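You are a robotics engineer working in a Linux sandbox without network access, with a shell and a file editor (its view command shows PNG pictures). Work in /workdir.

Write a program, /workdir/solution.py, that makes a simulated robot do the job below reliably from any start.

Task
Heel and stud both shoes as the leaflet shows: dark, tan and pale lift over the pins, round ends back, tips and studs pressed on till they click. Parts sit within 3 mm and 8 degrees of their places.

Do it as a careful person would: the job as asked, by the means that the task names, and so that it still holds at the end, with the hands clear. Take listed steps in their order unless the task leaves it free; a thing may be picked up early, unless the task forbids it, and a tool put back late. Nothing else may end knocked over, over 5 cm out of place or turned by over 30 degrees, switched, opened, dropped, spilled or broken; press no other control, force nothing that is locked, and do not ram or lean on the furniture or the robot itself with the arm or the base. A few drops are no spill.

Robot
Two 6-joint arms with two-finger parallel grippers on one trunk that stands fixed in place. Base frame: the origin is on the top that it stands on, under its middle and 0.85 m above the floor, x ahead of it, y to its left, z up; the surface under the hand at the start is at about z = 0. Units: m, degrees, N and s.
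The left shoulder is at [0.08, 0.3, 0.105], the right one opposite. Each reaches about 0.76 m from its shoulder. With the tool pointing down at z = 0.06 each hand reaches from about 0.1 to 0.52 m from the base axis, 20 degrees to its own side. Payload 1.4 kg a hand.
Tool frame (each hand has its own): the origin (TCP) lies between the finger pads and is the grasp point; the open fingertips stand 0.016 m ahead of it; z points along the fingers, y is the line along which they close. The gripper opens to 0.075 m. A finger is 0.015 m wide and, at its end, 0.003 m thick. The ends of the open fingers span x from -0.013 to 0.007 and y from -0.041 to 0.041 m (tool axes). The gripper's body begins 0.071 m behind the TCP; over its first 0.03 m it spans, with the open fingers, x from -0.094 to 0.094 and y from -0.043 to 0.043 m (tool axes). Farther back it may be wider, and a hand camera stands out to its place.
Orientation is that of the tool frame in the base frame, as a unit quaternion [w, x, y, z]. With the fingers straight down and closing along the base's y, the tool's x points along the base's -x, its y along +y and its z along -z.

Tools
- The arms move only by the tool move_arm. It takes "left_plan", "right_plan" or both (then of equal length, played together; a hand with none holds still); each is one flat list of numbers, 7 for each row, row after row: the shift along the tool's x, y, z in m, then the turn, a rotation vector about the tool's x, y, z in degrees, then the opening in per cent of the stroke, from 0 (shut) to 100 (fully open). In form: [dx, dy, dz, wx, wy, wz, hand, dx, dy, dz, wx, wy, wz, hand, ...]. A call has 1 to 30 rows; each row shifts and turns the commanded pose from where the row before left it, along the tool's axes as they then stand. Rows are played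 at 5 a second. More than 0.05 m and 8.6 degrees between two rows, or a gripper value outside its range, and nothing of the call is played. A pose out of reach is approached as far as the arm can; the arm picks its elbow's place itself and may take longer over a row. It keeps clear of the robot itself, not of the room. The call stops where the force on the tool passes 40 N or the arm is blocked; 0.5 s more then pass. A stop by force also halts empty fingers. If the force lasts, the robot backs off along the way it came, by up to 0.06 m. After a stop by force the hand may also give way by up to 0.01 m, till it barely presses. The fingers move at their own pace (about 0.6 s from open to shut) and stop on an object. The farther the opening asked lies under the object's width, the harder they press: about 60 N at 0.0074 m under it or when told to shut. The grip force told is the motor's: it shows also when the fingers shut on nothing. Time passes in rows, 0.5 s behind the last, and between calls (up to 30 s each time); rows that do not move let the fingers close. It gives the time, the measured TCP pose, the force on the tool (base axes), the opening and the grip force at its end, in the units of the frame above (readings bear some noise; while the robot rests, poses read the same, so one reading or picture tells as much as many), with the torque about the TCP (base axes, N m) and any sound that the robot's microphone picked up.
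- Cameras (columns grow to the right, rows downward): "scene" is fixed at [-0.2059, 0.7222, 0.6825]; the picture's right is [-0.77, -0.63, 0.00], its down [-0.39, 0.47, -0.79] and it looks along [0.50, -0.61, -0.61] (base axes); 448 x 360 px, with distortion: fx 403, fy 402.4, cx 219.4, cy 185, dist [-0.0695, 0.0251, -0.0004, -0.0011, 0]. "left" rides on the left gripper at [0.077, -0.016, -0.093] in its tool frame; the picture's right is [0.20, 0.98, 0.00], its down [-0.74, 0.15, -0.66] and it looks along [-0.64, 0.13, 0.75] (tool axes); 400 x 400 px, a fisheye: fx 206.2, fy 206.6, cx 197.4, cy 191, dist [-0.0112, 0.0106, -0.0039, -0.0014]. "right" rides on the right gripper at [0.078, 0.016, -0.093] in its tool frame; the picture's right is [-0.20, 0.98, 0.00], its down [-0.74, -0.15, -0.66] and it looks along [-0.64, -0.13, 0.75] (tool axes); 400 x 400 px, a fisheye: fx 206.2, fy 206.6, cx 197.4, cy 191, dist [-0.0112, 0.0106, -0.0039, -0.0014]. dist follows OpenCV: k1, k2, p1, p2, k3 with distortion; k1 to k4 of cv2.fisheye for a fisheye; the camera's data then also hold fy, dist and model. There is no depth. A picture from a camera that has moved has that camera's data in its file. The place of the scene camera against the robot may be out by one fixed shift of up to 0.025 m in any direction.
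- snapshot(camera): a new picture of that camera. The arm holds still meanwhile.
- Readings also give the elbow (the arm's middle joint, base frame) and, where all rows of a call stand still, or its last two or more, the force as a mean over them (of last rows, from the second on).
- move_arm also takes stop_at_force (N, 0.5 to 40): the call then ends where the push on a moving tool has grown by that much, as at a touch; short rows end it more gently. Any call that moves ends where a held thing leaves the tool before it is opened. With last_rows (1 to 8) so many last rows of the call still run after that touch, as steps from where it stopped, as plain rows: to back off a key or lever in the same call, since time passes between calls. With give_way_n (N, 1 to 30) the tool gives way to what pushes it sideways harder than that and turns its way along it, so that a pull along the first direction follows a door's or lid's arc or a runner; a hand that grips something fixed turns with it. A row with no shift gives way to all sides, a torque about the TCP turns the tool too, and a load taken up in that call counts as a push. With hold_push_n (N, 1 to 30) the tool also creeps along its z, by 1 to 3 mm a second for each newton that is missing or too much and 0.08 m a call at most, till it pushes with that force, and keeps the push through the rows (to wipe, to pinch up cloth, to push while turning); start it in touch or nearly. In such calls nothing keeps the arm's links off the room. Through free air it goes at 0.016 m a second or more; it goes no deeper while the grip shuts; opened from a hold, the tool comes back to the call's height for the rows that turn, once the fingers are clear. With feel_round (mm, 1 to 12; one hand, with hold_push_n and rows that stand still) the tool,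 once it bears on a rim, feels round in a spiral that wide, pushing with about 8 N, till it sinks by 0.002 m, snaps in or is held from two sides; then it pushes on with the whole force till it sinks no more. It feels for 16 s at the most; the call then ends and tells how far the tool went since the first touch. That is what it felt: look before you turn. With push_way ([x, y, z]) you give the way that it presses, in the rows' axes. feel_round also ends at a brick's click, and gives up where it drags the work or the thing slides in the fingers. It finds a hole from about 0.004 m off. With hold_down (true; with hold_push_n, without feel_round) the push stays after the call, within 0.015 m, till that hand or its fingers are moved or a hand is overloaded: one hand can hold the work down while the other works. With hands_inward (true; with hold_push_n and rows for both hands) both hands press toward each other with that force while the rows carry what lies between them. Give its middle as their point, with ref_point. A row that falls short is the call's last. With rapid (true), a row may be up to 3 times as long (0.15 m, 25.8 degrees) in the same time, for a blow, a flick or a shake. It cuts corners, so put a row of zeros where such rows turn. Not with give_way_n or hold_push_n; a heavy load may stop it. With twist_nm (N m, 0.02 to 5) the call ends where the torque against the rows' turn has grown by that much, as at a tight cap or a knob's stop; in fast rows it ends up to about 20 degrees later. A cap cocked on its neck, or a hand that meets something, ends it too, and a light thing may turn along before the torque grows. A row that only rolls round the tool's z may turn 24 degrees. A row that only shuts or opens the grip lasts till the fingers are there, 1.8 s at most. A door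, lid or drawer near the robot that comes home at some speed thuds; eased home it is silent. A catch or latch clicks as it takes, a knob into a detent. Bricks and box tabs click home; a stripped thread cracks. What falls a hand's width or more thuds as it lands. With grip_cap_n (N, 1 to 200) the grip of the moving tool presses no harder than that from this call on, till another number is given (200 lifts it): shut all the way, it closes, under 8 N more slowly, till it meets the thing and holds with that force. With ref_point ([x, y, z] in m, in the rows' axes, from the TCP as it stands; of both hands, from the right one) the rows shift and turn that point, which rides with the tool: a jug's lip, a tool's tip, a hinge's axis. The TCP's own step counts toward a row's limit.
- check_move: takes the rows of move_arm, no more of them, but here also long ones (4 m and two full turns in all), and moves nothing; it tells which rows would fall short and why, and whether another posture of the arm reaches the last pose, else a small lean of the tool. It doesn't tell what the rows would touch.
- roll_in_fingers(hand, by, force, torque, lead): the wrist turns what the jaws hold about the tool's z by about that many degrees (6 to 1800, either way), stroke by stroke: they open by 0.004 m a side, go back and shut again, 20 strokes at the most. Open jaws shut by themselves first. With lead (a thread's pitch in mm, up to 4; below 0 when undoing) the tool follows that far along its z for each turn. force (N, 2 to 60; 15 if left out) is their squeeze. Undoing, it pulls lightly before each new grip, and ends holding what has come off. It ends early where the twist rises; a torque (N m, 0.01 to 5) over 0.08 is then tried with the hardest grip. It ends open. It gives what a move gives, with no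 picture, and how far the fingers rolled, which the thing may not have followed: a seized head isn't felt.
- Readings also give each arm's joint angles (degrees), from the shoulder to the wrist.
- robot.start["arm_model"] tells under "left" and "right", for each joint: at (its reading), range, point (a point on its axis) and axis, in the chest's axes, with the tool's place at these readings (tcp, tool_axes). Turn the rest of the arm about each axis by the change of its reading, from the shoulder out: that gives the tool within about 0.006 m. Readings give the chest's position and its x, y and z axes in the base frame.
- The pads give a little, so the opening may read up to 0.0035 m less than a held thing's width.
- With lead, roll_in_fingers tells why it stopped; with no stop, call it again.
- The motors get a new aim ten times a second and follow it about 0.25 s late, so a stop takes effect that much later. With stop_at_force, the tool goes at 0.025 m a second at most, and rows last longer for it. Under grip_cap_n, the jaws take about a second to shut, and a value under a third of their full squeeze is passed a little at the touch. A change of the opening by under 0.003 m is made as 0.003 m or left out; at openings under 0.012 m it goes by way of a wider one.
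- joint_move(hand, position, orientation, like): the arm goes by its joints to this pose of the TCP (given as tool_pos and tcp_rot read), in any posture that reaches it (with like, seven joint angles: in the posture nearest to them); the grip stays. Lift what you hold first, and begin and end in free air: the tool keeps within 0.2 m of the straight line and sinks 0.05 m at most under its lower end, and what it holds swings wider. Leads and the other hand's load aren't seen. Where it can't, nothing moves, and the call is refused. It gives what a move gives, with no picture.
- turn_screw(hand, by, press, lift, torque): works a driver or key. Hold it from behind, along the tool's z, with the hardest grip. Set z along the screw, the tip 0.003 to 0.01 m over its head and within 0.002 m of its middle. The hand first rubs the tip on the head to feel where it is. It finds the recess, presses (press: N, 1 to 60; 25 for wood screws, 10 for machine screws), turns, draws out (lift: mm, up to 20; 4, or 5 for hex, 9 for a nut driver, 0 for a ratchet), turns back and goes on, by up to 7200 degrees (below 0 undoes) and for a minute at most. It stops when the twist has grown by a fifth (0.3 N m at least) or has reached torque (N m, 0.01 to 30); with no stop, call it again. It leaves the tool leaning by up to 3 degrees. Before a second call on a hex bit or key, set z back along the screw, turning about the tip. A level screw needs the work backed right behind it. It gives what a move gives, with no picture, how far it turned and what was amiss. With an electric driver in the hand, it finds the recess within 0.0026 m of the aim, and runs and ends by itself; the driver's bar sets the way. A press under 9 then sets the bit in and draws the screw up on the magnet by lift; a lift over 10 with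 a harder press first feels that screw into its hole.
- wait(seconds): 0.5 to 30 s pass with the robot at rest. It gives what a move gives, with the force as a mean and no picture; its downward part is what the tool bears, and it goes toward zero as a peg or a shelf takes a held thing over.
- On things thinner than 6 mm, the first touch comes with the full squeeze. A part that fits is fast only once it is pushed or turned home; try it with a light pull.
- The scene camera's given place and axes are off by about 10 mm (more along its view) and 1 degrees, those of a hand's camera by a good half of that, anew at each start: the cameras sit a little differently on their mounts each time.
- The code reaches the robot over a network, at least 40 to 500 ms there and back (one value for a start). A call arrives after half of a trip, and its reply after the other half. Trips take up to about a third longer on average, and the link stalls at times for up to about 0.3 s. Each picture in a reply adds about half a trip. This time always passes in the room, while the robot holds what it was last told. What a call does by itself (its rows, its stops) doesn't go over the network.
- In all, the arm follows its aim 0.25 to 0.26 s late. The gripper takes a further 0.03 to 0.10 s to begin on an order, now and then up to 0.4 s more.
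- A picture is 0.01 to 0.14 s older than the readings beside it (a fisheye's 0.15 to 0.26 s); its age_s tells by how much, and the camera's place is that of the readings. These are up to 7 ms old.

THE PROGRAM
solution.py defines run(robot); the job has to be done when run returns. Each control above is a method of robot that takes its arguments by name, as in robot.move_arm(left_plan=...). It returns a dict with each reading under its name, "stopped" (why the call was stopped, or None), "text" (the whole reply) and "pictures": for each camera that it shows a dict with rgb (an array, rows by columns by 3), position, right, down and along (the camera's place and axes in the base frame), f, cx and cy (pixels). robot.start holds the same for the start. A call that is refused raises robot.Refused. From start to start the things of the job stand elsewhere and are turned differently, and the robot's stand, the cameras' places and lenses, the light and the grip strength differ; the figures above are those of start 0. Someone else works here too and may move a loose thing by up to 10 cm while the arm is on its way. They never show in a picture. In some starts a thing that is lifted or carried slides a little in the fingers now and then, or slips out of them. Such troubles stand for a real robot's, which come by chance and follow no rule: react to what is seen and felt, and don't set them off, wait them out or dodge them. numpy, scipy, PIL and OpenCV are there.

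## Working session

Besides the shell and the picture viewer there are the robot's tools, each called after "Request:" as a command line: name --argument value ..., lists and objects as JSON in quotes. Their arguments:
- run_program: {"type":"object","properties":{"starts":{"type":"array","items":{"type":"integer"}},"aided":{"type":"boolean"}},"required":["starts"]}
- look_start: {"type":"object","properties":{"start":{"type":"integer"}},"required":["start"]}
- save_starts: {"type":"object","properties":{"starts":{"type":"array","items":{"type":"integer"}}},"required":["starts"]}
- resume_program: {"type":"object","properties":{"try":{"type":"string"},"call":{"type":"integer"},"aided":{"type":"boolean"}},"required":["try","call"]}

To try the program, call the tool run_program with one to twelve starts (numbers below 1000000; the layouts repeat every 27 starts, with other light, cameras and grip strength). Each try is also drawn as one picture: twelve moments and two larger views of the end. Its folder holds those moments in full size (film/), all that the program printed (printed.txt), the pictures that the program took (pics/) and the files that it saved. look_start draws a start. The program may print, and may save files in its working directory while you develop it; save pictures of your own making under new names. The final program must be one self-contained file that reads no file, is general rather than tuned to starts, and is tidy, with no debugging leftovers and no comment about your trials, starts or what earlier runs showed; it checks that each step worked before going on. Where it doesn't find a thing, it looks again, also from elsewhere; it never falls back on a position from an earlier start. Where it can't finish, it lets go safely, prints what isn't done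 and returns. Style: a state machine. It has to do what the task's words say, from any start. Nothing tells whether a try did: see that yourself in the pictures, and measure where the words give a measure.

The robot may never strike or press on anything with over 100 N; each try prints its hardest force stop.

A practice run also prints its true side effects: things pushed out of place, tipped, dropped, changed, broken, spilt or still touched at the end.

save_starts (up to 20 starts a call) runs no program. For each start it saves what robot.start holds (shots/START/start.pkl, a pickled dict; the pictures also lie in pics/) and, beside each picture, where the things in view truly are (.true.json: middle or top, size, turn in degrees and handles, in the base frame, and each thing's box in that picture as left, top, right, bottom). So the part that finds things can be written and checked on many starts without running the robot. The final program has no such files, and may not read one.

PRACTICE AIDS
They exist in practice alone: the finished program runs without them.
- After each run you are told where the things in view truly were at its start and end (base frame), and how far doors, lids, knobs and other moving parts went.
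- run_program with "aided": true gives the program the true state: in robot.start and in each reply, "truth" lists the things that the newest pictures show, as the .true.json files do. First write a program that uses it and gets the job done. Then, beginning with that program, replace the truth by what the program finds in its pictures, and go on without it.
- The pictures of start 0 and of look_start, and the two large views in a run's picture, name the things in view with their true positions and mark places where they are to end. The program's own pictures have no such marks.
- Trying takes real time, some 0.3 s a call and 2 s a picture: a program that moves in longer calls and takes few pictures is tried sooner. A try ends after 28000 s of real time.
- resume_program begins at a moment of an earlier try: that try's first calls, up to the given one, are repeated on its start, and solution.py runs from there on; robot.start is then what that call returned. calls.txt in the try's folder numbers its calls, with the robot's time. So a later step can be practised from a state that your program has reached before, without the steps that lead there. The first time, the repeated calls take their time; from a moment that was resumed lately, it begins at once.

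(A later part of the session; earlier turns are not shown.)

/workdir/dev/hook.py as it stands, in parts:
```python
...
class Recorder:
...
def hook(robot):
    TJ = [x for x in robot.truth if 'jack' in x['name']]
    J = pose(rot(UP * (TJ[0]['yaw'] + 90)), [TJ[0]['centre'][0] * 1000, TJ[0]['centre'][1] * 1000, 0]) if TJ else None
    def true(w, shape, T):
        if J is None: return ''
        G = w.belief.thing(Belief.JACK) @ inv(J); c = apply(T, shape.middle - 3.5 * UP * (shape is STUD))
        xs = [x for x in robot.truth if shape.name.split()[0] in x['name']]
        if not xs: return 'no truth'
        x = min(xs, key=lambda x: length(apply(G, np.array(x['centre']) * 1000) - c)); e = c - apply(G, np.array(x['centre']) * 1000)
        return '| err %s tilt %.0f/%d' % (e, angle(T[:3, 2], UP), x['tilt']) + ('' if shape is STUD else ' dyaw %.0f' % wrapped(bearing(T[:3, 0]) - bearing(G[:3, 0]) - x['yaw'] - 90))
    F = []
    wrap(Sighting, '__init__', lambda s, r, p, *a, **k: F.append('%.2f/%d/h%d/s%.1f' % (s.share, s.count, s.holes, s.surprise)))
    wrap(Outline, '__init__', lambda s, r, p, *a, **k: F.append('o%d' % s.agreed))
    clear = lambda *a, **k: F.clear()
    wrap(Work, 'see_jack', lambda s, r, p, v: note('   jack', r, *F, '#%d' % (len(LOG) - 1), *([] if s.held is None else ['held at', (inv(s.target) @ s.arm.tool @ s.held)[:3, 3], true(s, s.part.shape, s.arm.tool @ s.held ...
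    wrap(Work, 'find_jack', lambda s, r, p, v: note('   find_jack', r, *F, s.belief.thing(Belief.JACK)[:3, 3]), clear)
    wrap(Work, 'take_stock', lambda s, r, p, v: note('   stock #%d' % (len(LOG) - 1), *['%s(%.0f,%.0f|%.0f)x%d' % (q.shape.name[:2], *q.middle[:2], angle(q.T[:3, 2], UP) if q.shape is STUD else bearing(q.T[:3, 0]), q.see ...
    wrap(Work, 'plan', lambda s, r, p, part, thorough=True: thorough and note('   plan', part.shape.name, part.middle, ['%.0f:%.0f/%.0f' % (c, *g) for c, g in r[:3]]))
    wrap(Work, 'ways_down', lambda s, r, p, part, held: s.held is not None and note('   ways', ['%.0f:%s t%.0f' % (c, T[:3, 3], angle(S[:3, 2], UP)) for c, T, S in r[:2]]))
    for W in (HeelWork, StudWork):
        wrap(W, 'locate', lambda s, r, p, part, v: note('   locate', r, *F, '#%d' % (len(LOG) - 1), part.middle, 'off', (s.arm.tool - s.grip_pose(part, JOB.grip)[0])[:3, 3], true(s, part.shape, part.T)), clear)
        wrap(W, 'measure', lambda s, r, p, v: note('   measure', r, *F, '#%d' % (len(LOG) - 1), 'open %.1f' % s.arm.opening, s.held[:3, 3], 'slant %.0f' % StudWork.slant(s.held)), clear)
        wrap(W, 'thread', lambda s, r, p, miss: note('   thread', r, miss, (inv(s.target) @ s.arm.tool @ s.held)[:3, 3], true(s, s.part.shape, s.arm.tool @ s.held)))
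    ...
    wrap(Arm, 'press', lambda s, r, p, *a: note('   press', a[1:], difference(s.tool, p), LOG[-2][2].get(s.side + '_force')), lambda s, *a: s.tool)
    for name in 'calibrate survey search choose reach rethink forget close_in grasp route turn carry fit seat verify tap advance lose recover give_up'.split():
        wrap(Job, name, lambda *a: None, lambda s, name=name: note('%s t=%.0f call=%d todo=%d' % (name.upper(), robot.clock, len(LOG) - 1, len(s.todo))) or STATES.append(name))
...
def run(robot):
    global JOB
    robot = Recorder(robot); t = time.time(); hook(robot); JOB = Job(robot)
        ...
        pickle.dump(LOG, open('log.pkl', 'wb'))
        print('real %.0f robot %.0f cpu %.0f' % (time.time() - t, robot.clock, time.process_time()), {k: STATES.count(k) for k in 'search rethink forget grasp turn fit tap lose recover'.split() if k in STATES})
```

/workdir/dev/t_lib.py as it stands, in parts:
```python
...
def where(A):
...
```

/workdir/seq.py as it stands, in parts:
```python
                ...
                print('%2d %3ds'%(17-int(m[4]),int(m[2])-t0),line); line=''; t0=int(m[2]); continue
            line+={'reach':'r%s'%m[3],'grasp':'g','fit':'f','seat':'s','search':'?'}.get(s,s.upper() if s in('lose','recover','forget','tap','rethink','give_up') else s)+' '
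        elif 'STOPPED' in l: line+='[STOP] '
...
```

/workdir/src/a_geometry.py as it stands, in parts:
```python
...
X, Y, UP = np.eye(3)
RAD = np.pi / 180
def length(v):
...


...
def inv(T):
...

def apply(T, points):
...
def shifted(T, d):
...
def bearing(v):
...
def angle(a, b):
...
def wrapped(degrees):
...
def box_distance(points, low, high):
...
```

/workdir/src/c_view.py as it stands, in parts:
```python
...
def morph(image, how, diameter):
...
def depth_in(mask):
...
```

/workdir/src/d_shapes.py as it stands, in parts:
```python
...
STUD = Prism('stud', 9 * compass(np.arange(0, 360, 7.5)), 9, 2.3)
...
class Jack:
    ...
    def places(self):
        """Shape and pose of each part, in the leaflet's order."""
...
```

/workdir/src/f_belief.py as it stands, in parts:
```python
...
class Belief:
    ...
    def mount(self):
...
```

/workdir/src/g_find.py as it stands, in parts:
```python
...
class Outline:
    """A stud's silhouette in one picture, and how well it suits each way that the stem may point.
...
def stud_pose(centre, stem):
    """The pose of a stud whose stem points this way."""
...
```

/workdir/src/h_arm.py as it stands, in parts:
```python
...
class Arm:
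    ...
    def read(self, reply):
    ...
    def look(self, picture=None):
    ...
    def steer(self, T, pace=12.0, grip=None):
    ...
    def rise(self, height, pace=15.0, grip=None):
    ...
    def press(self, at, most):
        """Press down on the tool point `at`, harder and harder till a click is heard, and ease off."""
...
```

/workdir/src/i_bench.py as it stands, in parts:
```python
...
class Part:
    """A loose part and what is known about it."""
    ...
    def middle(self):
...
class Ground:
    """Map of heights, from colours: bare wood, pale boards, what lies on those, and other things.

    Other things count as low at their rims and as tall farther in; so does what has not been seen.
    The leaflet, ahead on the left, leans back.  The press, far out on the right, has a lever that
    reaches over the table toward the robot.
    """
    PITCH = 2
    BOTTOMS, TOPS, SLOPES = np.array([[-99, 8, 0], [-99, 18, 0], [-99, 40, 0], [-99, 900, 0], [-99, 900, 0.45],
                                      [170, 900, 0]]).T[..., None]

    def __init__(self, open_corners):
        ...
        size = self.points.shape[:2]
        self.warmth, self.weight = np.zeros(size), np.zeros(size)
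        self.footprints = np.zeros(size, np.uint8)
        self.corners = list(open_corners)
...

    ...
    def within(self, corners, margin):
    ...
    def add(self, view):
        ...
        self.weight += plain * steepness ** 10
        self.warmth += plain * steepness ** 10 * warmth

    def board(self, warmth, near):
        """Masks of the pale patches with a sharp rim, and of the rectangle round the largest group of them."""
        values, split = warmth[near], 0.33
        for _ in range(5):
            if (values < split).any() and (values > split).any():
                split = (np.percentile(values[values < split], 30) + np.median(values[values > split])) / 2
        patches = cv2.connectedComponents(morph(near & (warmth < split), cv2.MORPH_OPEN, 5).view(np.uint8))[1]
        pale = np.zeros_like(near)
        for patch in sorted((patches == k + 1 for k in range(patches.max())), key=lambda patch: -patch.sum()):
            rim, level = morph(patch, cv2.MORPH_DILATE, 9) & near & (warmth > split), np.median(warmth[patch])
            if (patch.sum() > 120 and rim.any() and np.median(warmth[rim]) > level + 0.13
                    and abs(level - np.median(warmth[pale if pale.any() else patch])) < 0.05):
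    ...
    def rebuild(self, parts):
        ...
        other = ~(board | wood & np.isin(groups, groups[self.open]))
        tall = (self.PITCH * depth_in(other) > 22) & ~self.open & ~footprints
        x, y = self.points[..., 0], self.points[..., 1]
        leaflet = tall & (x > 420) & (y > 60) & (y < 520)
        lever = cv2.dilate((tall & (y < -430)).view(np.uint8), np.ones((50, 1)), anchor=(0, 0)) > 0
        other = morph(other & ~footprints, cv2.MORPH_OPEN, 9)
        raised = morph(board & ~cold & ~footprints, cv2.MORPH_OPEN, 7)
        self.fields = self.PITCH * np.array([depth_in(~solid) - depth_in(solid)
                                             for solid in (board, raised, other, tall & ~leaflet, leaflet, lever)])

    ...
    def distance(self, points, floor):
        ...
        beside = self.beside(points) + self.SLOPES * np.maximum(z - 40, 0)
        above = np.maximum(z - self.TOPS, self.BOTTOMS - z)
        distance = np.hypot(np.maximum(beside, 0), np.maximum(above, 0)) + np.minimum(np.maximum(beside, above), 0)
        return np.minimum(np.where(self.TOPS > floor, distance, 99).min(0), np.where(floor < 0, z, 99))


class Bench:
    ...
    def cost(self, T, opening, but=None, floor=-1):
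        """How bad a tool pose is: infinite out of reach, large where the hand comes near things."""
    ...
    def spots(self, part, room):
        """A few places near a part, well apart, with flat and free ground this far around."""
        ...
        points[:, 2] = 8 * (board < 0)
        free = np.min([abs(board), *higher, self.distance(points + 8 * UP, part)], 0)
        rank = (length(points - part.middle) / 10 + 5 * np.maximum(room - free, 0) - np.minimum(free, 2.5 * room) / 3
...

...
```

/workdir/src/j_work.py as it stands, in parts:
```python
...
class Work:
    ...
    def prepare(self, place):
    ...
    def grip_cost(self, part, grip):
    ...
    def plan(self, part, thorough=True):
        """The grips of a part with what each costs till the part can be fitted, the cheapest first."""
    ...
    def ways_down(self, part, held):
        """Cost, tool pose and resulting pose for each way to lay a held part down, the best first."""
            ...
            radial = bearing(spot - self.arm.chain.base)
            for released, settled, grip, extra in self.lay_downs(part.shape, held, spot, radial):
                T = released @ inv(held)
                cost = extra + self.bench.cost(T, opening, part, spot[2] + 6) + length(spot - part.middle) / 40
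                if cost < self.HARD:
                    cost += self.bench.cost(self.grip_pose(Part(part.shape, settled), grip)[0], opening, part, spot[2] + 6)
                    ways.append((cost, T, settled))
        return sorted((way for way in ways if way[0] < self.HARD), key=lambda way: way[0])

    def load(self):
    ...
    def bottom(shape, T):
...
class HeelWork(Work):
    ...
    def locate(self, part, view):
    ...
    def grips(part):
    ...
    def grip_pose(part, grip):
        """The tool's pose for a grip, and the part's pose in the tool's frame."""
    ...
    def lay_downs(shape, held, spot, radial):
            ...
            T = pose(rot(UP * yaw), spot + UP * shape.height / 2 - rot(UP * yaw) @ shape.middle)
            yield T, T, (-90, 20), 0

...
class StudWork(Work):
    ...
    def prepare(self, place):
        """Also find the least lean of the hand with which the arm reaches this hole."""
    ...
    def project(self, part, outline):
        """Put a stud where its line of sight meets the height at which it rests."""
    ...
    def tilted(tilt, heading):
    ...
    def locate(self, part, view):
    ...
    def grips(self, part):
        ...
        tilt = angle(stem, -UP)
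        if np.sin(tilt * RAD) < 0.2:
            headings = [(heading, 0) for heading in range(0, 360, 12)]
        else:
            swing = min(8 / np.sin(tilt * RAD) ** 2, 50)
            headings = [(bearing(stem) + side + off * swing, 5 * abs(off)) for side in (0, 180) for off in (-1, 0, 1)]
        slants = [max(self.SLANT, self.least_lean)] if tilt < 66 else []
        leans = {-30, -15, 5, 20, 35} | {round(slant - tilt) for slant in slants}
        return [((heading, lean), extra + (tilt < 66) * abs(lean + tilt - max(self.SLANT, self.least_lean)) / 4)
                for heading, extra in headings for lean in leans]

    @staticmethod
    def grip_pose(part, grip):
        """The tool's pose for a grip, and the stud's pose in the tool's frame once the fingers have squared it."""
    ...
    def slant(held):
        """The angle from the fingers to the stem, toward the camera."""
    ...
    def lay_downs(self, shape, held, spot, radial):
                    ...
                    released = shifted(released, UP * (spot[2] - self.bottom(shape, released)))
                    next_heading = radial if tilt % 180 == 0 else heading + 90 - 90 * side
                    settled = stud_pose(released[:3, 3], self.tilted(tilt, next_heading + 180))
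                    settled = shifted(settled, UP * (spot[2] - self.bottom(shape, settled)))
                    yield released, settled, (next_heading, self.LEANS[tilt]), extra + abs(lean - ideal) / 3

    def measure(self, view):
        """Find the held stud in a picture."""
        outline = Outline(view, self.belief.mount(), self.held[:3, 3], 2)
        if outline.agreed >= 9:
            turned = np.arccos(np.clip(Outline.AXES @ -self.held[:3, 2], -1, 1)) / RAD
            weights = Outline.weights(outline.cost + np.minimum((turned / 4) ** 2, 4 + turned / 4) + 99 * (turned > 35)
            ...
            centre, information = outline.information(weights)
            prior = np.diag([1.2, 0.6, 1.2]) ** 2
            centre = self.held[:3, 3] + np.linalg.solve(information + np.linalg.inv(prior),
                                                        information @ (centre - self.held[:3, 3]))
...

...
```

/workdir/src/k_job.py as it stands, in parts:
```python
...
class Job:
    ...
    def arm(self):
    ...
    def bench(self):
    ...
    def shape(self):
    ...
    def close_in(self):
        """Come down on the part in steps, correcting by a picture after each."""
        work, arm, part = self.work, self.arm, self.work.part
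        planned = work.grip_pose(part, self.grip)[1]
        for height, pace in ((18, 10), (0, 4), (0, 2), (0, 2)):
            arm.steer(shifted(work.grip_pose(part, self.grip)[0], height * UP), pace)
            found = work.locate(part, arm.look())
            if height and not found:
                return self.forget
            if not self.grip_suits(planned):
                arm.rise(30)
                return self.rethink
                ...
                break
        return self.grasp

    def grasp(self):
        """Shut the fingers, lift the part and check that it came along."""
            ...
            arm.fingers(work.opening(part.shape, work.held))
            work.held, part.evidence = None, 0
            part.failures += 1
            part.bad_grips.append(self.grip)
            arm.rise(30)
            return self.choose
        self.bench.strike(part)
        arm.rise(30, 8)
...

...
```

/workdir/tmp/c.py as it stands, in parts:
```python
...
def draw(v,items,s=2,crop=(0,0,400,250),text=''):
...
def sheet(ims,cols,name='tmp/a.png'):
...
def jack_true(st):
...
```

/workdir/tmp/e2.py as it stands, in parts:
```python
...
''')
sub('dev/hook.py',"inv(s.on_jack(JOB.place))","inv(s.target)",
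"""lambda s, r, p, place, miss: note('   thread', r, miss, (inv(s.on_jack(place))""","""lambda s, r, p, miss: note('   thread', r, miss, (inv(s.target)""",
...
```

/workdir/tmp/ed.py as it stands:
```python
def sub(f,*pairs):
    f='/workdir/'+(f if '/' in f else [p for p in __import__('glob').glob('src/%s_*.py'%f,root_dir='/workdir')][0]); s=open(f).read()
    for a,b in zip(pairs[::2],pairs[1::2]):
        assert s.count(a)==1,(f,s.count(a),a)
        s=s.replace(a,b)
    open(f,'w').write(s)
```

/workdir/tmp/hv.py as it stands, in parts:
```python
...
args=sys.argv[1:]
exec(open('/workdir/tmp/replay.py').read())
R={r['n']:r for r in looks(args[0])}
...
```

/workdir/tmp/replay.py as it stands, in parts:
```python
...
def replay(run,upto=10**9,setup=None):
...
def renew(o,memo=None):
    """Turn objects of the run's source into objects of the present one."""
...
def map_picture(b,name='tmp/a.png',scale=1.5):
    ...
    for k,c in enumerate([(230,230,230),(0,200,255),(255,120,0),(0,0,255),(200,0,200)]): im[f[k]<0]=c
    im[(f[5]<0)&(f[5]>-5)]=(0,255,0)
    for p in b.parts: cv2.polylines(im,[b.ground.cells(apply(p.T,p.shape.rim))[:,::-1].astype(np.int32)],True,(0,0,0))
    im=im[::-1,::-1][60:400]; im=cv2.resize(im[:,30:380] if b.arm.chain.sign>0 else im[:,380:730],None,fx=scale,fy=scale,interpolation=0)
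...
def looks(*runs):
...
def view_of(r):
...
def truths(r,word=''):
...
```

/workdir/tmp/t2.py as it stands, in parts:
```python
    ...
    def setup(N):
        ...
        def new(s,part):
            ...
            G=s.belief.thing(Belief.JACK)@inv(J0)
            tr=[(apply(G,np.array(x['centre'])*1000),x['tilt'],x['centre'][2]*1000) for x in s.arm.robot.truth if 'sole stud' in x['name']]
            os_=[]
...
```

View /workdir/tmp/a.png

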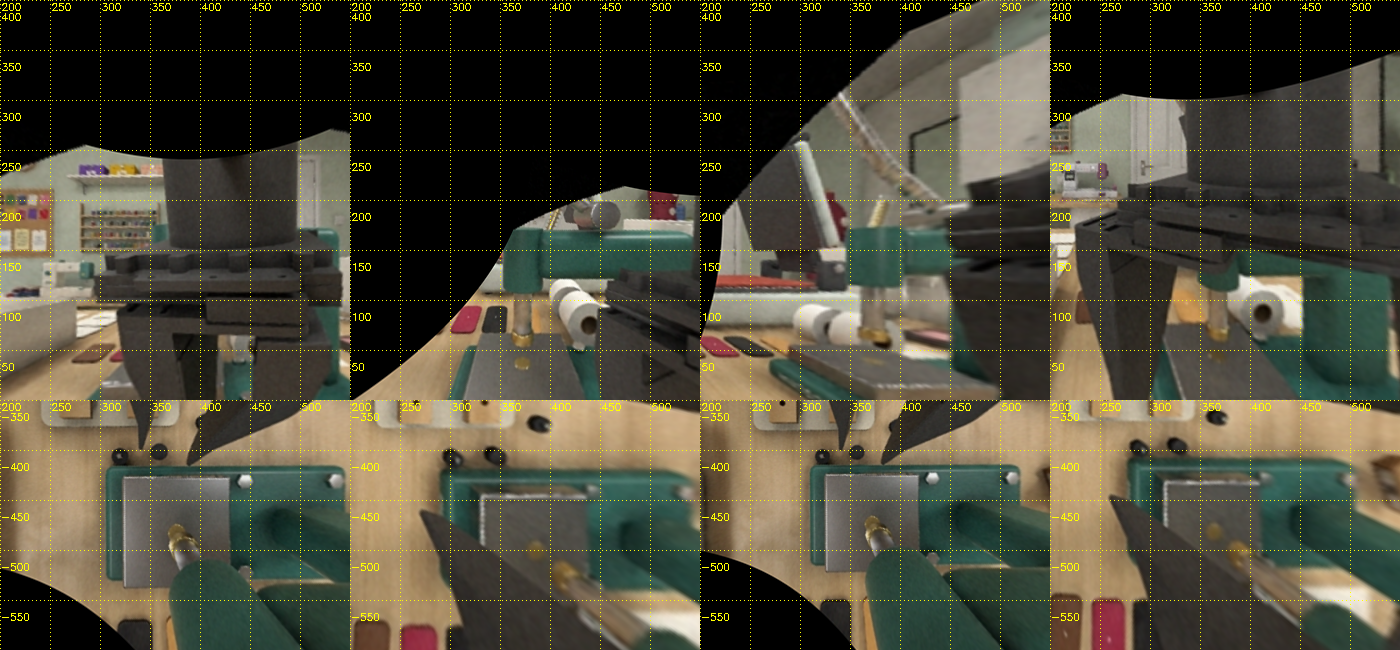

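```bash
cd /workdir && sed -n 100,159p src/d_shapes.py; sed -n 1,22p src/b_chain.py; grep -n "^def " src/a_geometry.py src/c_view.py; python3 - <<'E'
import pickle
L=pickle.load(open('/workdir/runs/022_start4/log.pkl','rb'))
print(L[334][2]['text'][:900])
E
```

```text
        [-64, 28.2, 97.5], [-55, 27.4, 97.4], [-48.1, 27.3, 101.2], [-40.1, 27, 106.2], [-24, 29.4, 115.6],
        [-16, 31.4, 120.2], [-4.4, 34.7, 127.4], [8, 37.7, 127.4], [15.9, 39.2, 127.3], [31.9, 41.4, 127.4],
        [48.3, 41.5, 127.4], [56.4, 40.9, 127.4], [73, 38.5, 127.4], [89.9, 33.3, 127.3], [98.7, 29.6, 127.4],
        [108, 23.3, 127.0], [116.3, 15, 127.0], [120.6, 8.5, 127.1], [122.5, 0, 127.3]])

    def __init__(self):
        points, tangents = along_line(self.SEAM, 5.0)
        halves = [(points * [1, side, 1] + Y * shoe * self.SPAN, tangents * [side, 1, side])
                  for shoe in (1, -1) for side in (1, -1)]
        self.points, self.tangents = (np.vstack(a) for a in zip(*halves))
        self.normals = unit(np.cross(UP, self.tangents))
        self.fitted = []

    def places(self):
        """Shape and pose of each part, in the leaflet's order."""
        order = []
        for level, shape in enumerate(HEELS):
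            z = self.SEAT + 10 * level + 5
            order += [(shape, pose(p=[self.PINS, shoe * self.SPAN, z])) for shoe in (1, -1)]
        for shoe in (1, -1):
            order += [(STUD, pose(p=hole + Y * shoe * self.SPAN + 5 * UP)) for hole in self.HOLES]
        return order

    def distance(self, points, fitted=True):
        """Rough distance of points from the jack, negative inside it."""
        x, z = points[..., 0], points[..., 2]
        y = np.abs(np.abs(points[..., 1]) - self.SPAN)
        along, width, height = self.SEAM.T
        beside = np.hypot(x - np.clip(x, -88, 85), y) - np.interp(np.clip(x, -88, 85), along, width) - 1
        excess = np.stack([beside, z - np.interp(x, along, height) - 8, 45 - z], -1)
        distance = length(np.maximum(excess, 0)) + np.minimum(excess.max(-1), 0)
        folded = np.stack([x, y, z], -1)
        solids = [box_distance(points, [-100, -135, -20], [45, 135, 12]), column_distance(folded, [-70, 0], 16, 60),
                  box_distance(folded, [self.PINS - 14, -2.5, 90], [self.PINS + 14, 2.5, self.PIN_TOP])]
        for shape, T in self.fitted if fitted else ():
            solids.append(column_distance(points, T[:3, 3], shape.high[1], T[2, 3] + shape.height / 2))
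        return np.minimum(distance, np.min(solids, 0))

    def hides(self, points, eye, skip):
        """Whether the jack stands between the eye and each point, farther than `skip` from the point."""
        ways = eye - points
        steps = np.linspace(0, 1, 14)[:, None, None] * (length(ways)[:, None] - skip) + skip
        return (self.distance(points + unit(ways) * steps, False) < 0).any(0)

    def edges(self, eye):
        seen = (unit(eye - self.points) * self.normals).sum(1) > 0.22
        seen[seen] = ~self.hides(self.points[seen], eye, 30)
        return self.points[seen], self.tangents[seen], np.tile(UP, (seen.sum(), 1))

    def holes(self, eye):
        centres = [hole + Y * shoe * self.SPAN for shoe in (1, -1) for hole in self.HOLES]
        return [c + 3.1 * CIRCLE for c in centres if unit(eye - c)[2] > 0.1 and length(eye - c) < 330
                and all(length(c - T[:3, 3]) > 10 for _, T in self.fitted)]

    @staticmethod
    def contrast(inner, outer, far_inner, far_outer):
        red = np.clip((redness(far_inner) - 0.24) / 0.08, 0, 1)
        tan = np.clip((0.36 - redness(far_outer)) / 0.08, 0, 1) * (redness(far_outer) > 0.05)
        return (outer[..., 1] - inner[..., 1]) * red * tan


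# ---------------------------------------------------------------------------- the robot's build

class Chain:
    """Kinematics of one arm."""
    UPPER, FORE, BEND, WRIST, SHOULDER = 264.0, 252.2, 13.76, 74.4, 20.0
    HAND = np.array([44.0, 0, 165.6])
    LOW = np.array([-148, -88, 2, -88, 2, -118.0])
    HIGH = np.array([173, 118, 175, 88, 178, 118.0])
    MASSES = np.array([1.05, 0.45, 0.4, 0.8])
    CARRIES = np.array([[0, 0, 0, 0], [1, 1, 1, 1], [0, 1, 1, 1], [0, 0, 1, 1], [0, 0, 0, 1], [0, 0, 0, 1]])

    def __init__(self, side):
        s = self.sign = 1.0 if side == 'left' else -1.0
        self.base = np.array([60, 300 * s, 105.0])
        axes = [[0.2026 * s, -0.7384, -0.6432], [0.9792, 0.1527 * s, 0.1332 * s], [0, -0.6569, 0.754]]
        self.camera = pose(nearest_rotation(axes), [77.42, -15.82 * s, -93.8])

    def links(self, q):
        """The tool's pose, and a point on each joint's axis with that axis."""
        s = self.sign
        plane = rot(-s * q[0] * UP)
src/a_geometry.py:18:def length(v):
src/a_geometry.py:22:def unit(v):
src/a_geometry.py:26:def rot(vector):
src/a_geometry.py:30:def rotvec(R):
src/a_geometry.py:34:def pose(R=np.eye(3), p=(0, 0, 0)):
src/a_geometry.py:40:def inv(T):
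src/a_geometry.py:44:def apply(T, points):
src/a_geometry.py:48:def moved(T, d):
src/a_geometry.py:53:def difference(A, B):
src/a_geometry.py:58:def shifted(T, d):
src/a_geometry.py:62:def compass(heading):
src/a_geometry.py:67:def bearing(v):
src/a_geometry.py:71:def angle(a, b):
src/a_geometry.py:75:def wrapped(degrees):
src/a_geometry.py:79:def nearest_rotation(M):
src/a_geometry.py:84:def tool_pose(p, heading, lean, at=(0, 0, 0)):
src/a_geometry.py:90:def box_distance(points, low, high):
src/a_geometry.py:95:def column_distance(points, centre, radius, top):
src/c_view.py:4:def redness(colour):
src/c_view.py:8:def tint(colour):
src/c_view.py:13:def disc(diameter):
src/c_view.py:17:def morph(image, how, diameter):
src/c_view.py:23:def depth_in(mask):
src/c_view.py:27:def peaks(image, least, apart):
src/c_view.py:37:def level_grid(x, y, z):
clock: 573.8
left_tool_pos: [0.2993, 0.3166, 0.1492]
left_tcp_rot: [0.111, 0.009, 0.994, -0.008]
left_force: [-0.1, 0.0, 0.3]
left_moment: [-0.01, -0.01, 0.01]
left_opening: 0.075
left_grasp_force: 0.0
left_joint angles: [-4.3, -8.9, 0.0, 106.4, 69.8, 88.1, -5.2]
left_elbow: [0.0389, 0.2979, 0.3659]
right_tool_pos: [0.2978, 0.1387, 0.142]
right_tcp_rot: [0.302, -0.474, 0.805, 0.191]
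right_force: [-0.2, -0.4, -0.2]
right_moment: [0.07, 0.01, -0.05]
right_opening: 0.0
right_grasp_force: 40.8
right_joint angles: [61.1, 22.1, 0.0, 81.5, 34.6, 88.9, 0.6]
right_elbow: [0.1181, -0.1961, 0.3499]
right joints allow a turn about the tool's z of: [120.0, -120.0]
chest position: [0.0, -0.0, 0.105]
chest axes: [[1.0, 0.0, 0.0], [0.0, 1.0, 0.0], [0.0, 0.0, 1.0]]
heard: thud
stopped in row 13 (right hand): the held thing left the tool; the commanded pose is now the measured one
```

```bash
cd /workdir/tmp && cat > e.py <<'E'
from ed import sub
sub('i', '''    The leaflet, ahead on the left, leans back.  The press, far out on the right, has a lever that
    reaches over the table toward the robot.
    """
    PITCH = 2
    BOTTOMS, TOPS, SLOPES = np.array([[-99, 8, 0], [-99, 18, 0], [-99, 40, 0], [-99, 900, 0], [-99, 900, 0.45],
                                      [170, 900, 0]]).T[..., None]
''', '''    The leaflet, ahead on the left, leans back.  The green eyelet press is known by its build:
    PRESS holds its base, table, ram, head, column and lever as boxes, from the base's near corner.
    """
    PITCH = 2
    TOPS, SLOPES = np.array([[8, 0], [18, 0], [40, 0], [900, 0], [900, 0.45]]).T[..., None]
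    PRESS = np.array([[0, -120, -20, 238, 0, 21], [16, -112, 0, 116, -8, 43], [53, -72, 0, 77, -48, 215],
                      [42, -85, 106, 238, -35, 174], [148, -87, 0, 225, -33, 205], [75, -80, 170, 170, -40, 260],
                      [20, -80, 225, 95, -40, 315], [-40, -80, 280, 40, -40, 380]])
''', '''        self.warmth, self.weight = np.zeros(size), np.zeros(size)
''', '''        self.warmth, self.weight, self.green = np.zeros(size), np.zeros(size), np.zeros(size, bool)
''', '''        self.warmth += plain * steepness ** 10 * warmth
''', '''        self.warmth += plain * steepness ** 10 * warmth
        self.green |= seen & (steepness > 0.45) & (green > 1.35 * red) & (green > 0.2 * view.light)

    def find_press(self):
        """The corner of the press's base that points to the robot's middle, or None."""
        green = morph(self.green & (self.weight == 0) & (self.points[..., 1] < -350), cv2.MORPH_OPEN, 3)
        if green.sum() > 600:
            groups = cv2.connectedComponents(morph(green, cv2.MORPH_DILATE, 15).view(np.uint8))[1] * green
            x, y, _ = self.points[groups == np.bincount(groups[green]).argmax()].T
            edge = np.percentile(y, 97)
            corner = np.sort(x[y > edge - 40])[5]
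            return np.array([corner, np.sort(y[x < corner + 120])[-12], 0])
''', '''        tall = (self.PITCH * depth_in(other) > 22) & ~self.open & ~footprints
        x, y = self.points[..., 0], self.points[..., 1]
        leaflet = tall & (x > 420) & (y > 60) & (y < 520)
        lever = cv2.dilate((tall & (y < -430)).view(np.uint8), np.ones((50, 1)), anchor=(0, 0)) > 0
''', '''        self.press = self.find_press()
        if self.press is not None:
            other &= ~self.within(self.press[:2] + [[-5, 5], [245, 5], [245, -140], [-5, -140]], 6)
        tall = (self.PITCH * depth_in(other) > 22) & ~self.open & ~footprints
        x, y = self.points[..., 0], self.points[..., 1]
        leaflet = tall & (x > 420) & (y > 60) & (y < 520)
''', '''tall & ~leaflet, leaflet, lever)])''', '''tall & ~leaflet, leaflet)])''',
'''        above = np.maximum(z - self.TOPS, self.BOTTOMS - z)
        distance = np.hypot(np.maximum(beside, 0), np.maximum(above, 0)) + np.minimum(np.maximum(beside, above), 0)
        return np.minimum(np.where(self.TOPS > floor, distance, 99).min(0), np.where(floor < 0, z, 99))
''', '''        above = z - self.TOPS
        distance = np.hypot(np.maximum(beside, 0), np.maximum(above, 0)) + np.minimum(np.maximum(beside, above), 0)
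        distance = np.minimum(np.where(self.TOPS > floor, distance, 99).min(0), np.where(floor < 0, z, 99))
        return np.minimum(distance, self.from_press(points))

    def from_press(self, points):
        if self.press is None:
            return np.full(len(points), 999.0)
        return box_distance(points[:, None] - self.press, self.PRESS[:, :3], self.PRESS[:, 3:]).min(1)
''', '''self.distance(points + 8 * UP, part)], 0)''', '''self.distance(points + 8 * UP, part), self.ground.from_press(points)], 0)''')
sub('tmp/replay.py' if 0 else '/workdir/tmp/replay.py', "    im[(f[5]<0)&(f[5]>-5)]=(0,255,0)\n", "    if b.ground.press is not None: im[b.ground.from_press(b.ground.points.reshape(-1,3)).reshape(f.shape[1:])<0]=(0,120,0)\n")
E
python3 e.py; sed -n 88,98p ../src/a_geometry.py; cat > t.py <<'E'
exec(open('/workdir/tmp/replay.py').read())
import os
for run in sorted(os.listdir('/workdir/runs')):
    if run[:3] not in('021','022'): continue
    R=[r for r in looks(run) if r['side']=='right' and r['state'] in('calibrate','survey') and r['by'] in ('calibrate','look_from')]
    if not R: continue
    g=Ground([[60,-300],[60,300],[400,-300],[400,300]]); out=[]
    for r in R[1:9]:
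        g.add(view_of(r)); p=g.find_press(); G=r['J']@inv(jack_true(int(run.split('start')[1])))
        out.append(None if p is None else tuple(apply(inv(G),p)[:2].round().astype(int).tolist()))
    print(run,out)
E
python3 t.py
```

```text
def box_distance(points, low, high):
    excess = np.maximum(np.asarray(low, float) - points, points - np.asarray(high, float))
    return length(np.maximum(excess, 0)) + np.minimum(excess.max(-1), 0)


def column_distance(points, centre, radius, top):
    excess = np.stack([length(points[..., :2] - np.asarray(centre)[:2]) - radius, points[..., 2] - top], -1)
    return length(np.maximum(excess, 0)) + np.minimum(excess.max(-1), 0)

021_start0 [None, None, None, (255, -425), (255, -423), (256, -418), (256, -418), (256, -418)]
021_start1 [None, None, None, (257, -424)]
021_start2 [None, None, None, (307, -421), (305, -419)]
021_start24 [None, None, None, (303, -424), (303, -424)]
021_start3 [None, None, (388, -405), (292, -428), (292, -430)]
021_start5 [None, None, None, (254, -423), (254, -423)]
021_start6 [None, None, None, (303, -421), (301, -421), (310, -419), (310, -419), (310, -419)]
022_start4 [None, None, None, None, (255, -423), (251, -419), (251, -419), (252, -423)]
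022_start6 [None, None, None, (303, -423), (303, -423), (303, -423), (303, -423), (308, -416)]Traceback (most recent call last):
  File "/workdir/tmp/e.py", line 55, in <module>
    sub('tmp/replay.py' if 0 else '/workdir/tmp/replay.py', "    im[(f[5]<0)&(f[5]>-5)]=(0,255,0)\n", "    if b.ground.press is not None: im[b.ground.from_press(b.ground.points.reshape(-1,3)).reshape(f.shape[1:])<0]=(0,120,0)\n")
    ~~~^^^^^^^^^^^^^^^^^^^^^^^^^^^^^^^^^^^^^^^^^^^^^^^^^^^^^^^^^^^^^^^^^^^^^^^^^^^^^^^^^^^^^^^^^^^^^^^^^^^^^^^^^^^^^^^^^^^^^^^^^^^^^^^^^^^^^^^^^^^^^^^^^^^^^^^^^^^^^^^^^^^^^^^^^^^^^^^^^^^^^^^^^^^^^^^^^^^^^^^^^^^^^^^^^^^^^^^^^^^^^^
  File "/workdir/tmp/ed.py", line 2, in sub
    f='/workdir/'+(f if '/' in f else [p for p in __import__('glob').glob('src/%s_*.py'%f,root_dir='/workdir')][0]); s=open(f).read()
                                                                                                                       ~~~~^^^
FileNotFoundError: [Errno 2] No such file or directory: '/workdir//workdir/tmp/replay.py'
```

```bash
cd /workdir/tmp && python3 - <<'E'
from ed import sub
sub('tmp/replay.py', "    im[(f[5]<0)&(f[5]>-5)]=(0,255,0)\n", "    if b.ground.press is not None: im[b.ground.from_press(b.ground.points.reshape(-1,3)).reshape(f.shape[1:])<0]=(0,120,0)\n")
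import pickle,os
for run in sorted(os.listdir('/workdir/runs')):
    if run[:3] not in('021','022'): continue
    S={}
    for e in pickle.load(open(f'/workdir/runs/{run}/log.pkl','rb')):
        if isinstance(e[2],dict):
            for x in e[2].get('truth') or []:
                if not any(k in x['name'] for k in('sole stud','lift','tip','jack')): S.setdefault(x['name'],x.get('centre'))
    print(run,{k:v for k,v in S.items() if 'press' in k or 'stud' in k})
E
cat > t.py <<'E'
exec(open('/workdir/tmp/replay.py').read())
ims=[]
for run in ('021_start0','021_start3','022_start4'):
    R=[r for r in looks(run) if r['side']=='right' and r['state'] in('calibrate','survey') and r['by'] in ('calibrate','look_from')]
    g=Ground([[60,-300],[60,300],[400,-300],[400,300]])
    for r in R[1:8]: g.add(view_of(r))
    p=g.find_press(); v=view_of(R[5]); it=[]
    for b in Ground.PRESS:
        lo,hi=b[:3]+p,b[3:]+p; lo[2]=max(lo[2],0); pts=[]
        for ax in range(3):
            for c in np.ndindex(2,2,2):
                if c[ax]==0:
                    a=np.where(c,hi,lo).astype(float); e=a.copy(); e[ax]=hi[ax]; pts+=list(np.linspace(a,e,25))
        it.append((v.project(apply(inv(v.pose),np.array(pts))),(0,255,255)))
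    ims.append(draw(v,it,2,(0,40,230,330),run))
sheet(ims,3)
E
python3 t.py
```

```text
021_start0 {'stud board': [0.258, -0.248, 0.009], 'eyelet press ram': [0.32, -0.48, 0.109]}
021_start1 {}
021_start2 {'stud board': [0.305, -0.272, 0.009], 'eyelet press ram': [0.37, -0.48, 0.109]}
021_start24 {'stud board': [0.305, -0.272, 0.009]}
021_start3 {}
021_start4 {}
021_start5 {'eyelet press ram': [0.32, -0.48, 0.109], 'stud board': [0.255, -0.272, 0.009]}
021_start6 {'stud board': [0.305, -0.272, 0.009], 'eyelet press ram': [0.37, -0.48, 0.109]}
022_start4 {'stud board': [0.255, -0.272, 0.009], 'eyelet press ram': [0.32, -0.48, 0.109]}
022_start6 {'stud board': [0.305, -0.272, 0.009], 'eyelet press ram': [0.37, -0.48, 0.109], 'eyelet press lever': [0.324, -0.48, 0.277]}
```

View /workdir/tmp/a.png

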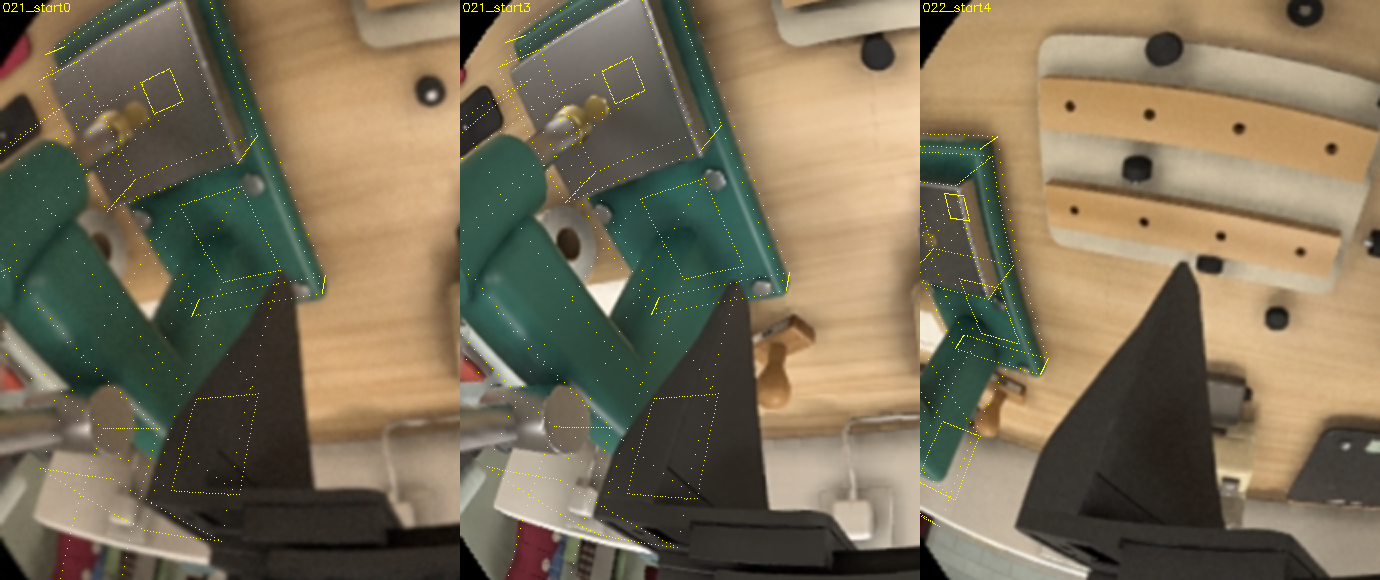

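```bash
cd /workdir/tmp && python3 - <<'E'
from ed import sub
sub('i','''[75, -80, 170, 170, -40, 260],
                      [20, -80, 225, 95, -40, 315], [-40, -80, 280, 40, -40, 380]])''','''[75, -78, 170, 170, -42, 255],
                      [-10, -78, 222, 75, -42, 315], [-125, -80, 280, -10, -40, 395]])''')
E
cat > t_studs.py <<'E'
exec(open('/workdir/tmp/replay.py').read())
def setup(run,upto):
    job=renew(replay(run,upto)); w=job.studs; b=w.bench
    b.ground=Ground([[60,-300],[60,300],[400,-300],[400,300]])
    R=[r for r in looks(run) if r['side']=='right' and r['n']<=upto]
    for r in R[1:]: b.ground.add(view_of(r))
    b.ground.rebuild(b.parts); b.bumps=[]; w.prepare(w.jack.places()[9][1])
    return w,R[-1]['J']@inv(jack_true(int(run.split('start')[1])))
W={305:setup('022_start6',22),255:setup('022_start4',316)}
for n in map(int,sys.argv[1:] or range(27)):
    T={}
    for f in glob.glob(f'/workdir/shots/{n}/pics/000_*.true.json'):
        for x in json.load(open(f))['things']:
            if 'sole stud' in x['name']: T[tuple(x['centre'])]=x
    key=305 if n in (2,6,8,9,10,16,20,22,23,24,25) else 255
    w,G=W[key]; w.bench.parts=[]
    for x in T.values():
        if x['centre'][2]>.012: continue
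        stem=w.tilted(x['tilt'],90 if 100<x['tilt']<175 else x['yaw'])
        w.bench.parts.append(Part(STUD,stud_pose(apply(G,np.array(x['centre'])*1000)-3.5*stem,stem)))
    out=[]
    for p in w.bench.parts:
        if p.middle[1]>-365 and p.middle[0]>165: continue
        pl=w.plan(p)
        out.append('(%.0f,%.0f t%.0f) %s'%(*p.middle[:2],angle(p.T[:3,2],UP),' '.join('%.0f:%.0f/%.0f'%(c,*g) for c,g in pl[:2])))
    print(n,' | '.join(out))
E
python3 t_studs.py
```

```text
0 (161,-227 t180) 319:132/-30 348:0/-30 | (258,-412 t0) 3:276/35 3:288/35
1 (150,-197 t0) 5:120/35 5:336/35 | (398,-369 t0) 0:348/35 0:336/35 | (335,-403 t0) 3:276/35 4:264/35
2 (314,-404 t161)  | (378,-396 t0) 3:276/35 5:264/35
3 
4 (165,-238 t180) 114:336/-30 118:348/-30
5 
6 (312,-403 t180) 101:84/-30 106:96/-30 | (354,-397 t0) 2:288/35 3:276/35
7 (157,-224 t0) 44:0/20 46:348/20 | (139,-164 t0) 2:108/35 3:12/35
8 (314,-384 t0) 1:312/35 1:300/35 | (370,-390 t0) 1:348/35 2:0/35
9 (158,-208 t0) 39:12/20 40:0/20 | (127,-255 t0) 59:336/-30 81:348/-30 | (353,-372 t0) 0:348/35 0:336/35
10 (165,-164 t0) 2:12/35 2:96/35 | (375,-379 t0) 0:348/35 0:336/35 | (312,-404 t152) 
11 (371,-373 t0) 0:348/35 0:0/35
12 (360,-369 t0) 0:348/35 0:0/35 | (303,-397 t0) 0:348/35 1:300/35 | (240,-401 t0) 6:252/35 8:264/35
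13 (244,-410 t0) 3:276/35 4:264/35
14 (165,-208 t180) 82:144/-30 83:132/-30 | (272,-414 t0) 2:288/35 3:276/35 | (363,-386 t0) 0:348/35 0:336/35
15 (164,-209 t0) 4:96/35 5:336/35 | (161,-271 t0) 49:336/5 53:348/-15
16 (157,-221 t180) 99:12/-30 100:24/-30 | (160,-175 t180) 79:132/-30 79:144/-30 | (344,-368 t0) 0:336/35 0:324/35 | (139,-242 t0) 59:348/-15 63:24/-30
17 (288,-405 t0) 0:312/35 1:300/35 | (142,-165 t0) 1:96/35 2:12/35
18 (164,-224 t0) 34:324/35 | (398,-376 t0) 0:348/35 0:336/35
19 (439,-374 t0) 0:348/35 0:0/35
20 (303,-383 t0) 0:336/35 0:348/35
21 (253,-417 t0) 1:288/35 2:276/35
22 (299,-390 t0) 0:336/35 0:348/35 | (352,-374 t0) 0:348/35 0:336/35
23 (156,-198 t0) 26:324/35 27:132/35 | (366,-388 t0) 0:348/35 0:0/35 | (156,-404 t0) 41:240/35
24 (388,-402 t0) 40:276/35
25 (388,-395 t0) 3:276/35 5:264/35
26 (249,-398 t0) 6:252/35 8:264/35 | (156,-159 t0) 2:96/35 2:12/35
```

```bash
cd /workdir/tmp && cat > t.py <<'E'
import sys; sys.argv=['','2']
exec(open('/workdir/tmp/t_studs.py').read())
p=min(w.bench.parts,key=lambda p:length(p.middle-[313,-408,5])); print(p.T[:3,2],p.middle,w.bench.ground.press)
for c,g in sorted((w.grip_cost(p,g)[0],g) for g,e in w.grips(p))[:3]:
    T,h=w.grip_pose(p,g); print(c,g,w.slant(h),[round(x[0]) for x in w.ways_down(p,h)[:2]]); why(w.bench,T,35,p,6)
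w,G=W[255]; w.bench.parts=[]
for xy in ((148,-218),(161,-227),(135,-255),(150,-280)):
    p=Part(STUD,stud_pose([*xy,4.5],UP)); print(xy,['%.0f:%.0f/%.0f'%(c,*g) for c,g in w.plan(p)[:3]])
    c,g=sorted((w.grip_cost(p,g)[0],g) for g,e in w.grips(p))[0]; T,h=w.grip_pose(p,g); print(' best',c,g); why(w.bench,T,35,p,6)
E
python3 t.py | cut -c1-170
```

```text
2 (314,-404 t161)  | (378,-396 t0) 3:276/35 5:264/35
[-0.   -0.33 -0.95] [ 313.79 -404.12    6.71] [ 300. -416.    0.]
4.8710416767904166 (np.float64(90.0), -15) -175.99999999759123 []
  q [ -3.57   2.2  131.4   42.02 107.02 -93.65] cost 2
6.2995687354004986 (np.float64(90.0), 5) -155.99999999897432 []
  q [ -16.52    2.7   125.49   49.83   87.21 -106.51] cost 3
10.944996741759118 (np.float64(90.0), -30) 169.00000000029544 []
  q [  4.9    7.2  133.62  38.69 121.9  -84.31] cost 9
  ball [-98.  43. -62.] at [ 270.79 -284.1    22.6 ] gap -2.3 things 136.6 beside [-48.   -11.66 154.26 203.65 461.9 ]
  ball [-29.6 -17.5 -17.3] at [ 331.29 -365.68   18.09] gap -2.1 things 44.8 beside [-12.    -6.   173.63 195.02 492.67]
  ball [-98.   0. -62.] at [ 313.79 -284.1    22.6 ] gap -1.5 things 96.8 beside [-60.     4.   172.01 194.01 434.  ]
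(148, -218) ['84:132/-30', '85:0/-30', '87:12/-30']
 best 0.06742736168785211 (24, -15)
  q [ 35.33   0.45 135.38  64.93  88.01  11.07] cost 0
(161, -227) ['82:132/-30', '111:336/-30', '111:0/-30']
 best 0.0298063055851608 (24, -15)
  q [ 31.5    1.8  134.05  65.08  89.06   7.37] cost 0
(135, -255) ['106:0/-30', '120:12/-30', '121:348/-30']
 best 0.4661446804526327 (336, -15)
  q [  5.61 -11.94 146.15  65.19  83.91  28.98] cost 0
(150, -280) ['87:0/-30', '89:12/-30', '93:336/-30']
 best 0.40917685217158795 (324, -15)
  q [ -8.34 -10.1  144.77  64.94  84.56  27.12] cost 0
```

```bash
cd /workdir/tmp && cat > t.py <<'E'
import sys; sys.argv=['','2']
exec(open('/workdir/tmp/t_studs.py').read())
p=min(w.bench.parts,key=lambda p:length(p.middle-[313,-408,5]))
T,h=w.grip_pose(p,(90,-15))
for spot in w.bench.spots(p,23):
    radial=bearing(spot-w.arm.chain.base); print(spot,length((spot-w.arm.chain.base)[:2]))
    q=Part(STUD,stud_pose(spot+4.5*UP,UP))
    print([round(min(w.bench.cost(w.grip_pose(q,(radial+d,-30))[0],35,p,6),999)) for d in range(-150,151,30)])
    print([round(min(w.bench.cost(r@inv(h),35,p,6),999)) for r,s,g,e in w.lay_downs(STUD,h,spot,radial)])
E
python3 t.py | cut -c1-170
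```

```text
2 (314,-404 t161)  | (378,-396 t0) 3:276/35 5:264/35
[ 410. -270.    0.] 351.2833614050059
[999, 36, 31, 9, 999, 999, 999, 3, 1, 7, 999]
[3, 28, 346, 799, 898, 584, 261, 18, 2]
[ 280. -400.    0.] 241.66091947189145
[999, 475, 341, 435, 999, 999, 347, 4, 90, 58, 999]
[131, 432, 999, 999, 606, 92, 1, 2, 8]
[ 220. -430.    0.] 206.15528128088303
[999, 999, 999, 650, 27, 999, 999, 252, 24, 17, 999]
[772, 808, 810, 812, 690, 351, 585, 792, 35]
[ 400. -210.    0.] 351.7101079013795
[999, 13, 1, 999, 999, 999, 999, 0, 999, 999, 999]
[3, 18, 111, 57, 38, 0, 1, 1, 2]
```

```bash
cd /workdir/tmp && cat > e.py <<'E'
from ed import sub
sub('j', '''            for released, settled, grip, extra in self.lay_downs(part.shape, held, spot, radial):
''', '''            for released, settled, grips, extra in self.lay_downs(part.shape, held, spot, radial):
''', '''                    cost += self.bench.cost(self.grip_pose(Part(part.shape, settled), grip)[0], opening, part, spot[2] + 6)
''', '''                    retakes = (self.grip_pose(Part(part.shape, settled), grip)[0] for grip in grips)
                    cost += min(self.bench.cost(retake, opening, part, spot[2] + 6) for retake in retakes)
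''', '''            yield T, T, (-90, 20), 0''', '''            yield T, T, [(-90, 20)], 0''',
'''                    next_heading = radial if tilt % 180 == 0 else heading + 90 - 90 * side
                    settled = stud_pose(released[:3, 3], self.tilted(tilt, next_heading + 180))
                    settled = shifted(settled, UP * (spot[2] - self.bottom(shape, settled)))
                    yield released, settled, (next_heading, self.LEANS[tilt]), extra + abs(lean - ideal) / 3
''', '''                    onward = radial + np.array([0, 70, -70]) if tilt % 180 == 0 else [heading + 90 - 90 * side]
                    settled = stud_pose(released[:3, 3], self.tilted(tilt, onward[0] + 180))
                    settled = shifted(settled, UP * (spot[2] - self.bottom(shape, settled)))
                    yield released, settled, [(way, self.LEANS[tilt]) for way in onward], extra + abs(lean - ideal) / 3
''', '''        if np.sin(tilt * RAD) < 0.2:
            headings = [(heading, 0) for heading in range(0, 360, 12)]
        else:
            swing = min(8 / np.sin(tilt * RAD) ** 2, 50)
            headings = [(bearing(stem) + side + off * swing, 5 * abs(off)) for side in (0, 180) for off in (-1, 0, 1)]
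        slants = [max(self.SLANT, self.least_lean)] if tilt < 66 else []
        leans = {-30, -15, 5, 20, 35} | {round(slant - tilt) for slant in slants}
        return [((heading, lean), extra + (tilt < 66) * abs(lean + tilt - max(self.SLANT, self.least_lean)) / 4)
                for heading, extra in headings for lean in leans]
''', '''        skews = {bearing(stem) + turn: abs(wrapped(2 * turn)) / 2 * np.sin(tilt * RAD) ** 2 for turn in range(0, 360, 12)}
        direct = max(self.SLANT, self.least_lean) - round(tilt)
        leans = {-30, -15, 5, 20, 35, max(direct, -30)}
        return [((heading, lean), 0.6 * skew + (tilt < 66) * abs(lean - direct) / 4)
                for heading, skew in skews.items() if skew < 12.5 for lean in leans]
''', '''        """Find the held stud in a picture."""
        outline = Outline(view, self.belief.mount(), self.held[:3, 3], 2)
        if outline.agreed >= 9:
''', '''        """Find the held stud in a picture: first where it was, then as if it had slid."""
        outline, prior = Outline(view, self.belief.mount(), self.held[:3, 3], 2), np.diag([1.2, 0.6, 1.2]) ** 2
        if outline.agreed < 13:
            slid = [Outline(view, self.belief.mount(), self.held[:3, 3] + way * UP, 2) for way in (-10, -7, -4, 4)]
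            slid = max(slid, key=lambda other: other.agreed)
            if slid.agreed > max(outline.agreed + 2, 10):
                outline, prior = slid, np.diag([2.5, 0.6, 6]) ** 2
        if outline.agreed >= 9:
''', '''            prior = np.diag([1.2, 0.6, 1.2]) ** 2
            centre = self.held''', '''            centre = self.held''')
sub('k', '''        """Come down on the part in steps, correcting by a picture after each."""
        work, arm, part = self.work, self.arm, self.work.part
        planned = work.grip_pose(part, self.grip)[1]
        for height, pace in ((18, 10), (0, 4), (0, 2), (0, 2)):
            arm.steer(shifted(work.grip_pose(part, self.grip)[0], height * UP), pace)
            found = work.locate(part, arm.look())
''', '''        """Come down on the part in steps, correcting by a picture after each."""
        work, arm, part = self.work, self.arm, self.work.part
        planned = work.grip_pose(part, self.grip)[1]
        for height, pace in ((18, 10), (0, 4), (0, 2), (0, 2)):
            T = shifted(work.grip_pose(part, self.grip)[0], height * UP)
            arm.steer(T, pace)
            if length((arm.tool - T)[:3, 3]) > 9:
                return self.back_off
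            found = work.locate(part, arm.look())
''', '''                break
        return self.grasp
''', '''                break
        return self.grasp if length(off[:3]) < 3.5 + part.failures else self.back_off

    def back_off(self):
        """This grip does not work: something is in the hand's way, or the fingers shut on nothing."""
        part = self.work.part
        part.failures += 1
        part.bad_grips.append(self.grip)
        self.arm.rise(30)
        return self.choose
''', '''            work.held, part.evidence = None, 0
            part.failures += 1
            part.bad_grips.append(self.grip)
            arm.rise(30)
            return self.choose
''', '''            work.held, part.evidence = None, 0
            return self.back_off
''')
sub('dev/hook.py', "rethink forget close_in", "rethink back_off forget close_in", "'search rethink forget", "'search rethink back_off forget")
sub('./seq.py', "'rethink',", "'rethink','back_off',")
E
python3 e.py; python3 t_studs.py 2 6 10; cat > t.py <<'E'
exec(open('/workdir/tmp/replay.py').read())
job=renew(replay('022_start4',424)); w=job.work
R=[r for r in looks('022_start4','022_start6') if r['shape']=='stud' and r['held'] is not None]
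prev=None
for r in R:
    v=view_of(r); M=r['mount']; h=r['held'][:3,3]
    a=[Outline(v,M,h+way*UP,2) for way in (0,-10,-7,-4,4)]
    tr=min(truths(r,'stud'),key=lambda t:length(t[1]-apply(r['tool'],h)))
    if a[0].agreed<13: print(r['run'][-1],r['n'],[o.agreed for o in a],h,'true',apply(inv(r['tool']),tr[1]+3.5*(r['tool']@r['held'])[:3,2]))
print(len(R))
E
python3 t.py
```

```text
2 (314,-404 t161) 113:90/5 114:90/-15 | (378,-396 t0) 4:270/35 18:282/35
6 (312,-403 t180) 100:438/-30 104:90/-30 | (354,-397 t0) 2:282/35 4:270/35
10 (165,-164 t0) 1:378/35 2:390/35 | (375,-379 t0) 0:342/35 0:354/35 | (312,-404 t152) 112:90/-15 113:90/5Traceback (most recent call last):
  File "/workdir/tmp/t.py", line 2, in <module>
    job=renew(replay('022_start4',424)); w=job.work
  File "<string>", line 42, in renew
  File "<string>", line 42, in renew
TypeError: object.__new__(Stopped) is not safe, use Stopped.__new__()
```

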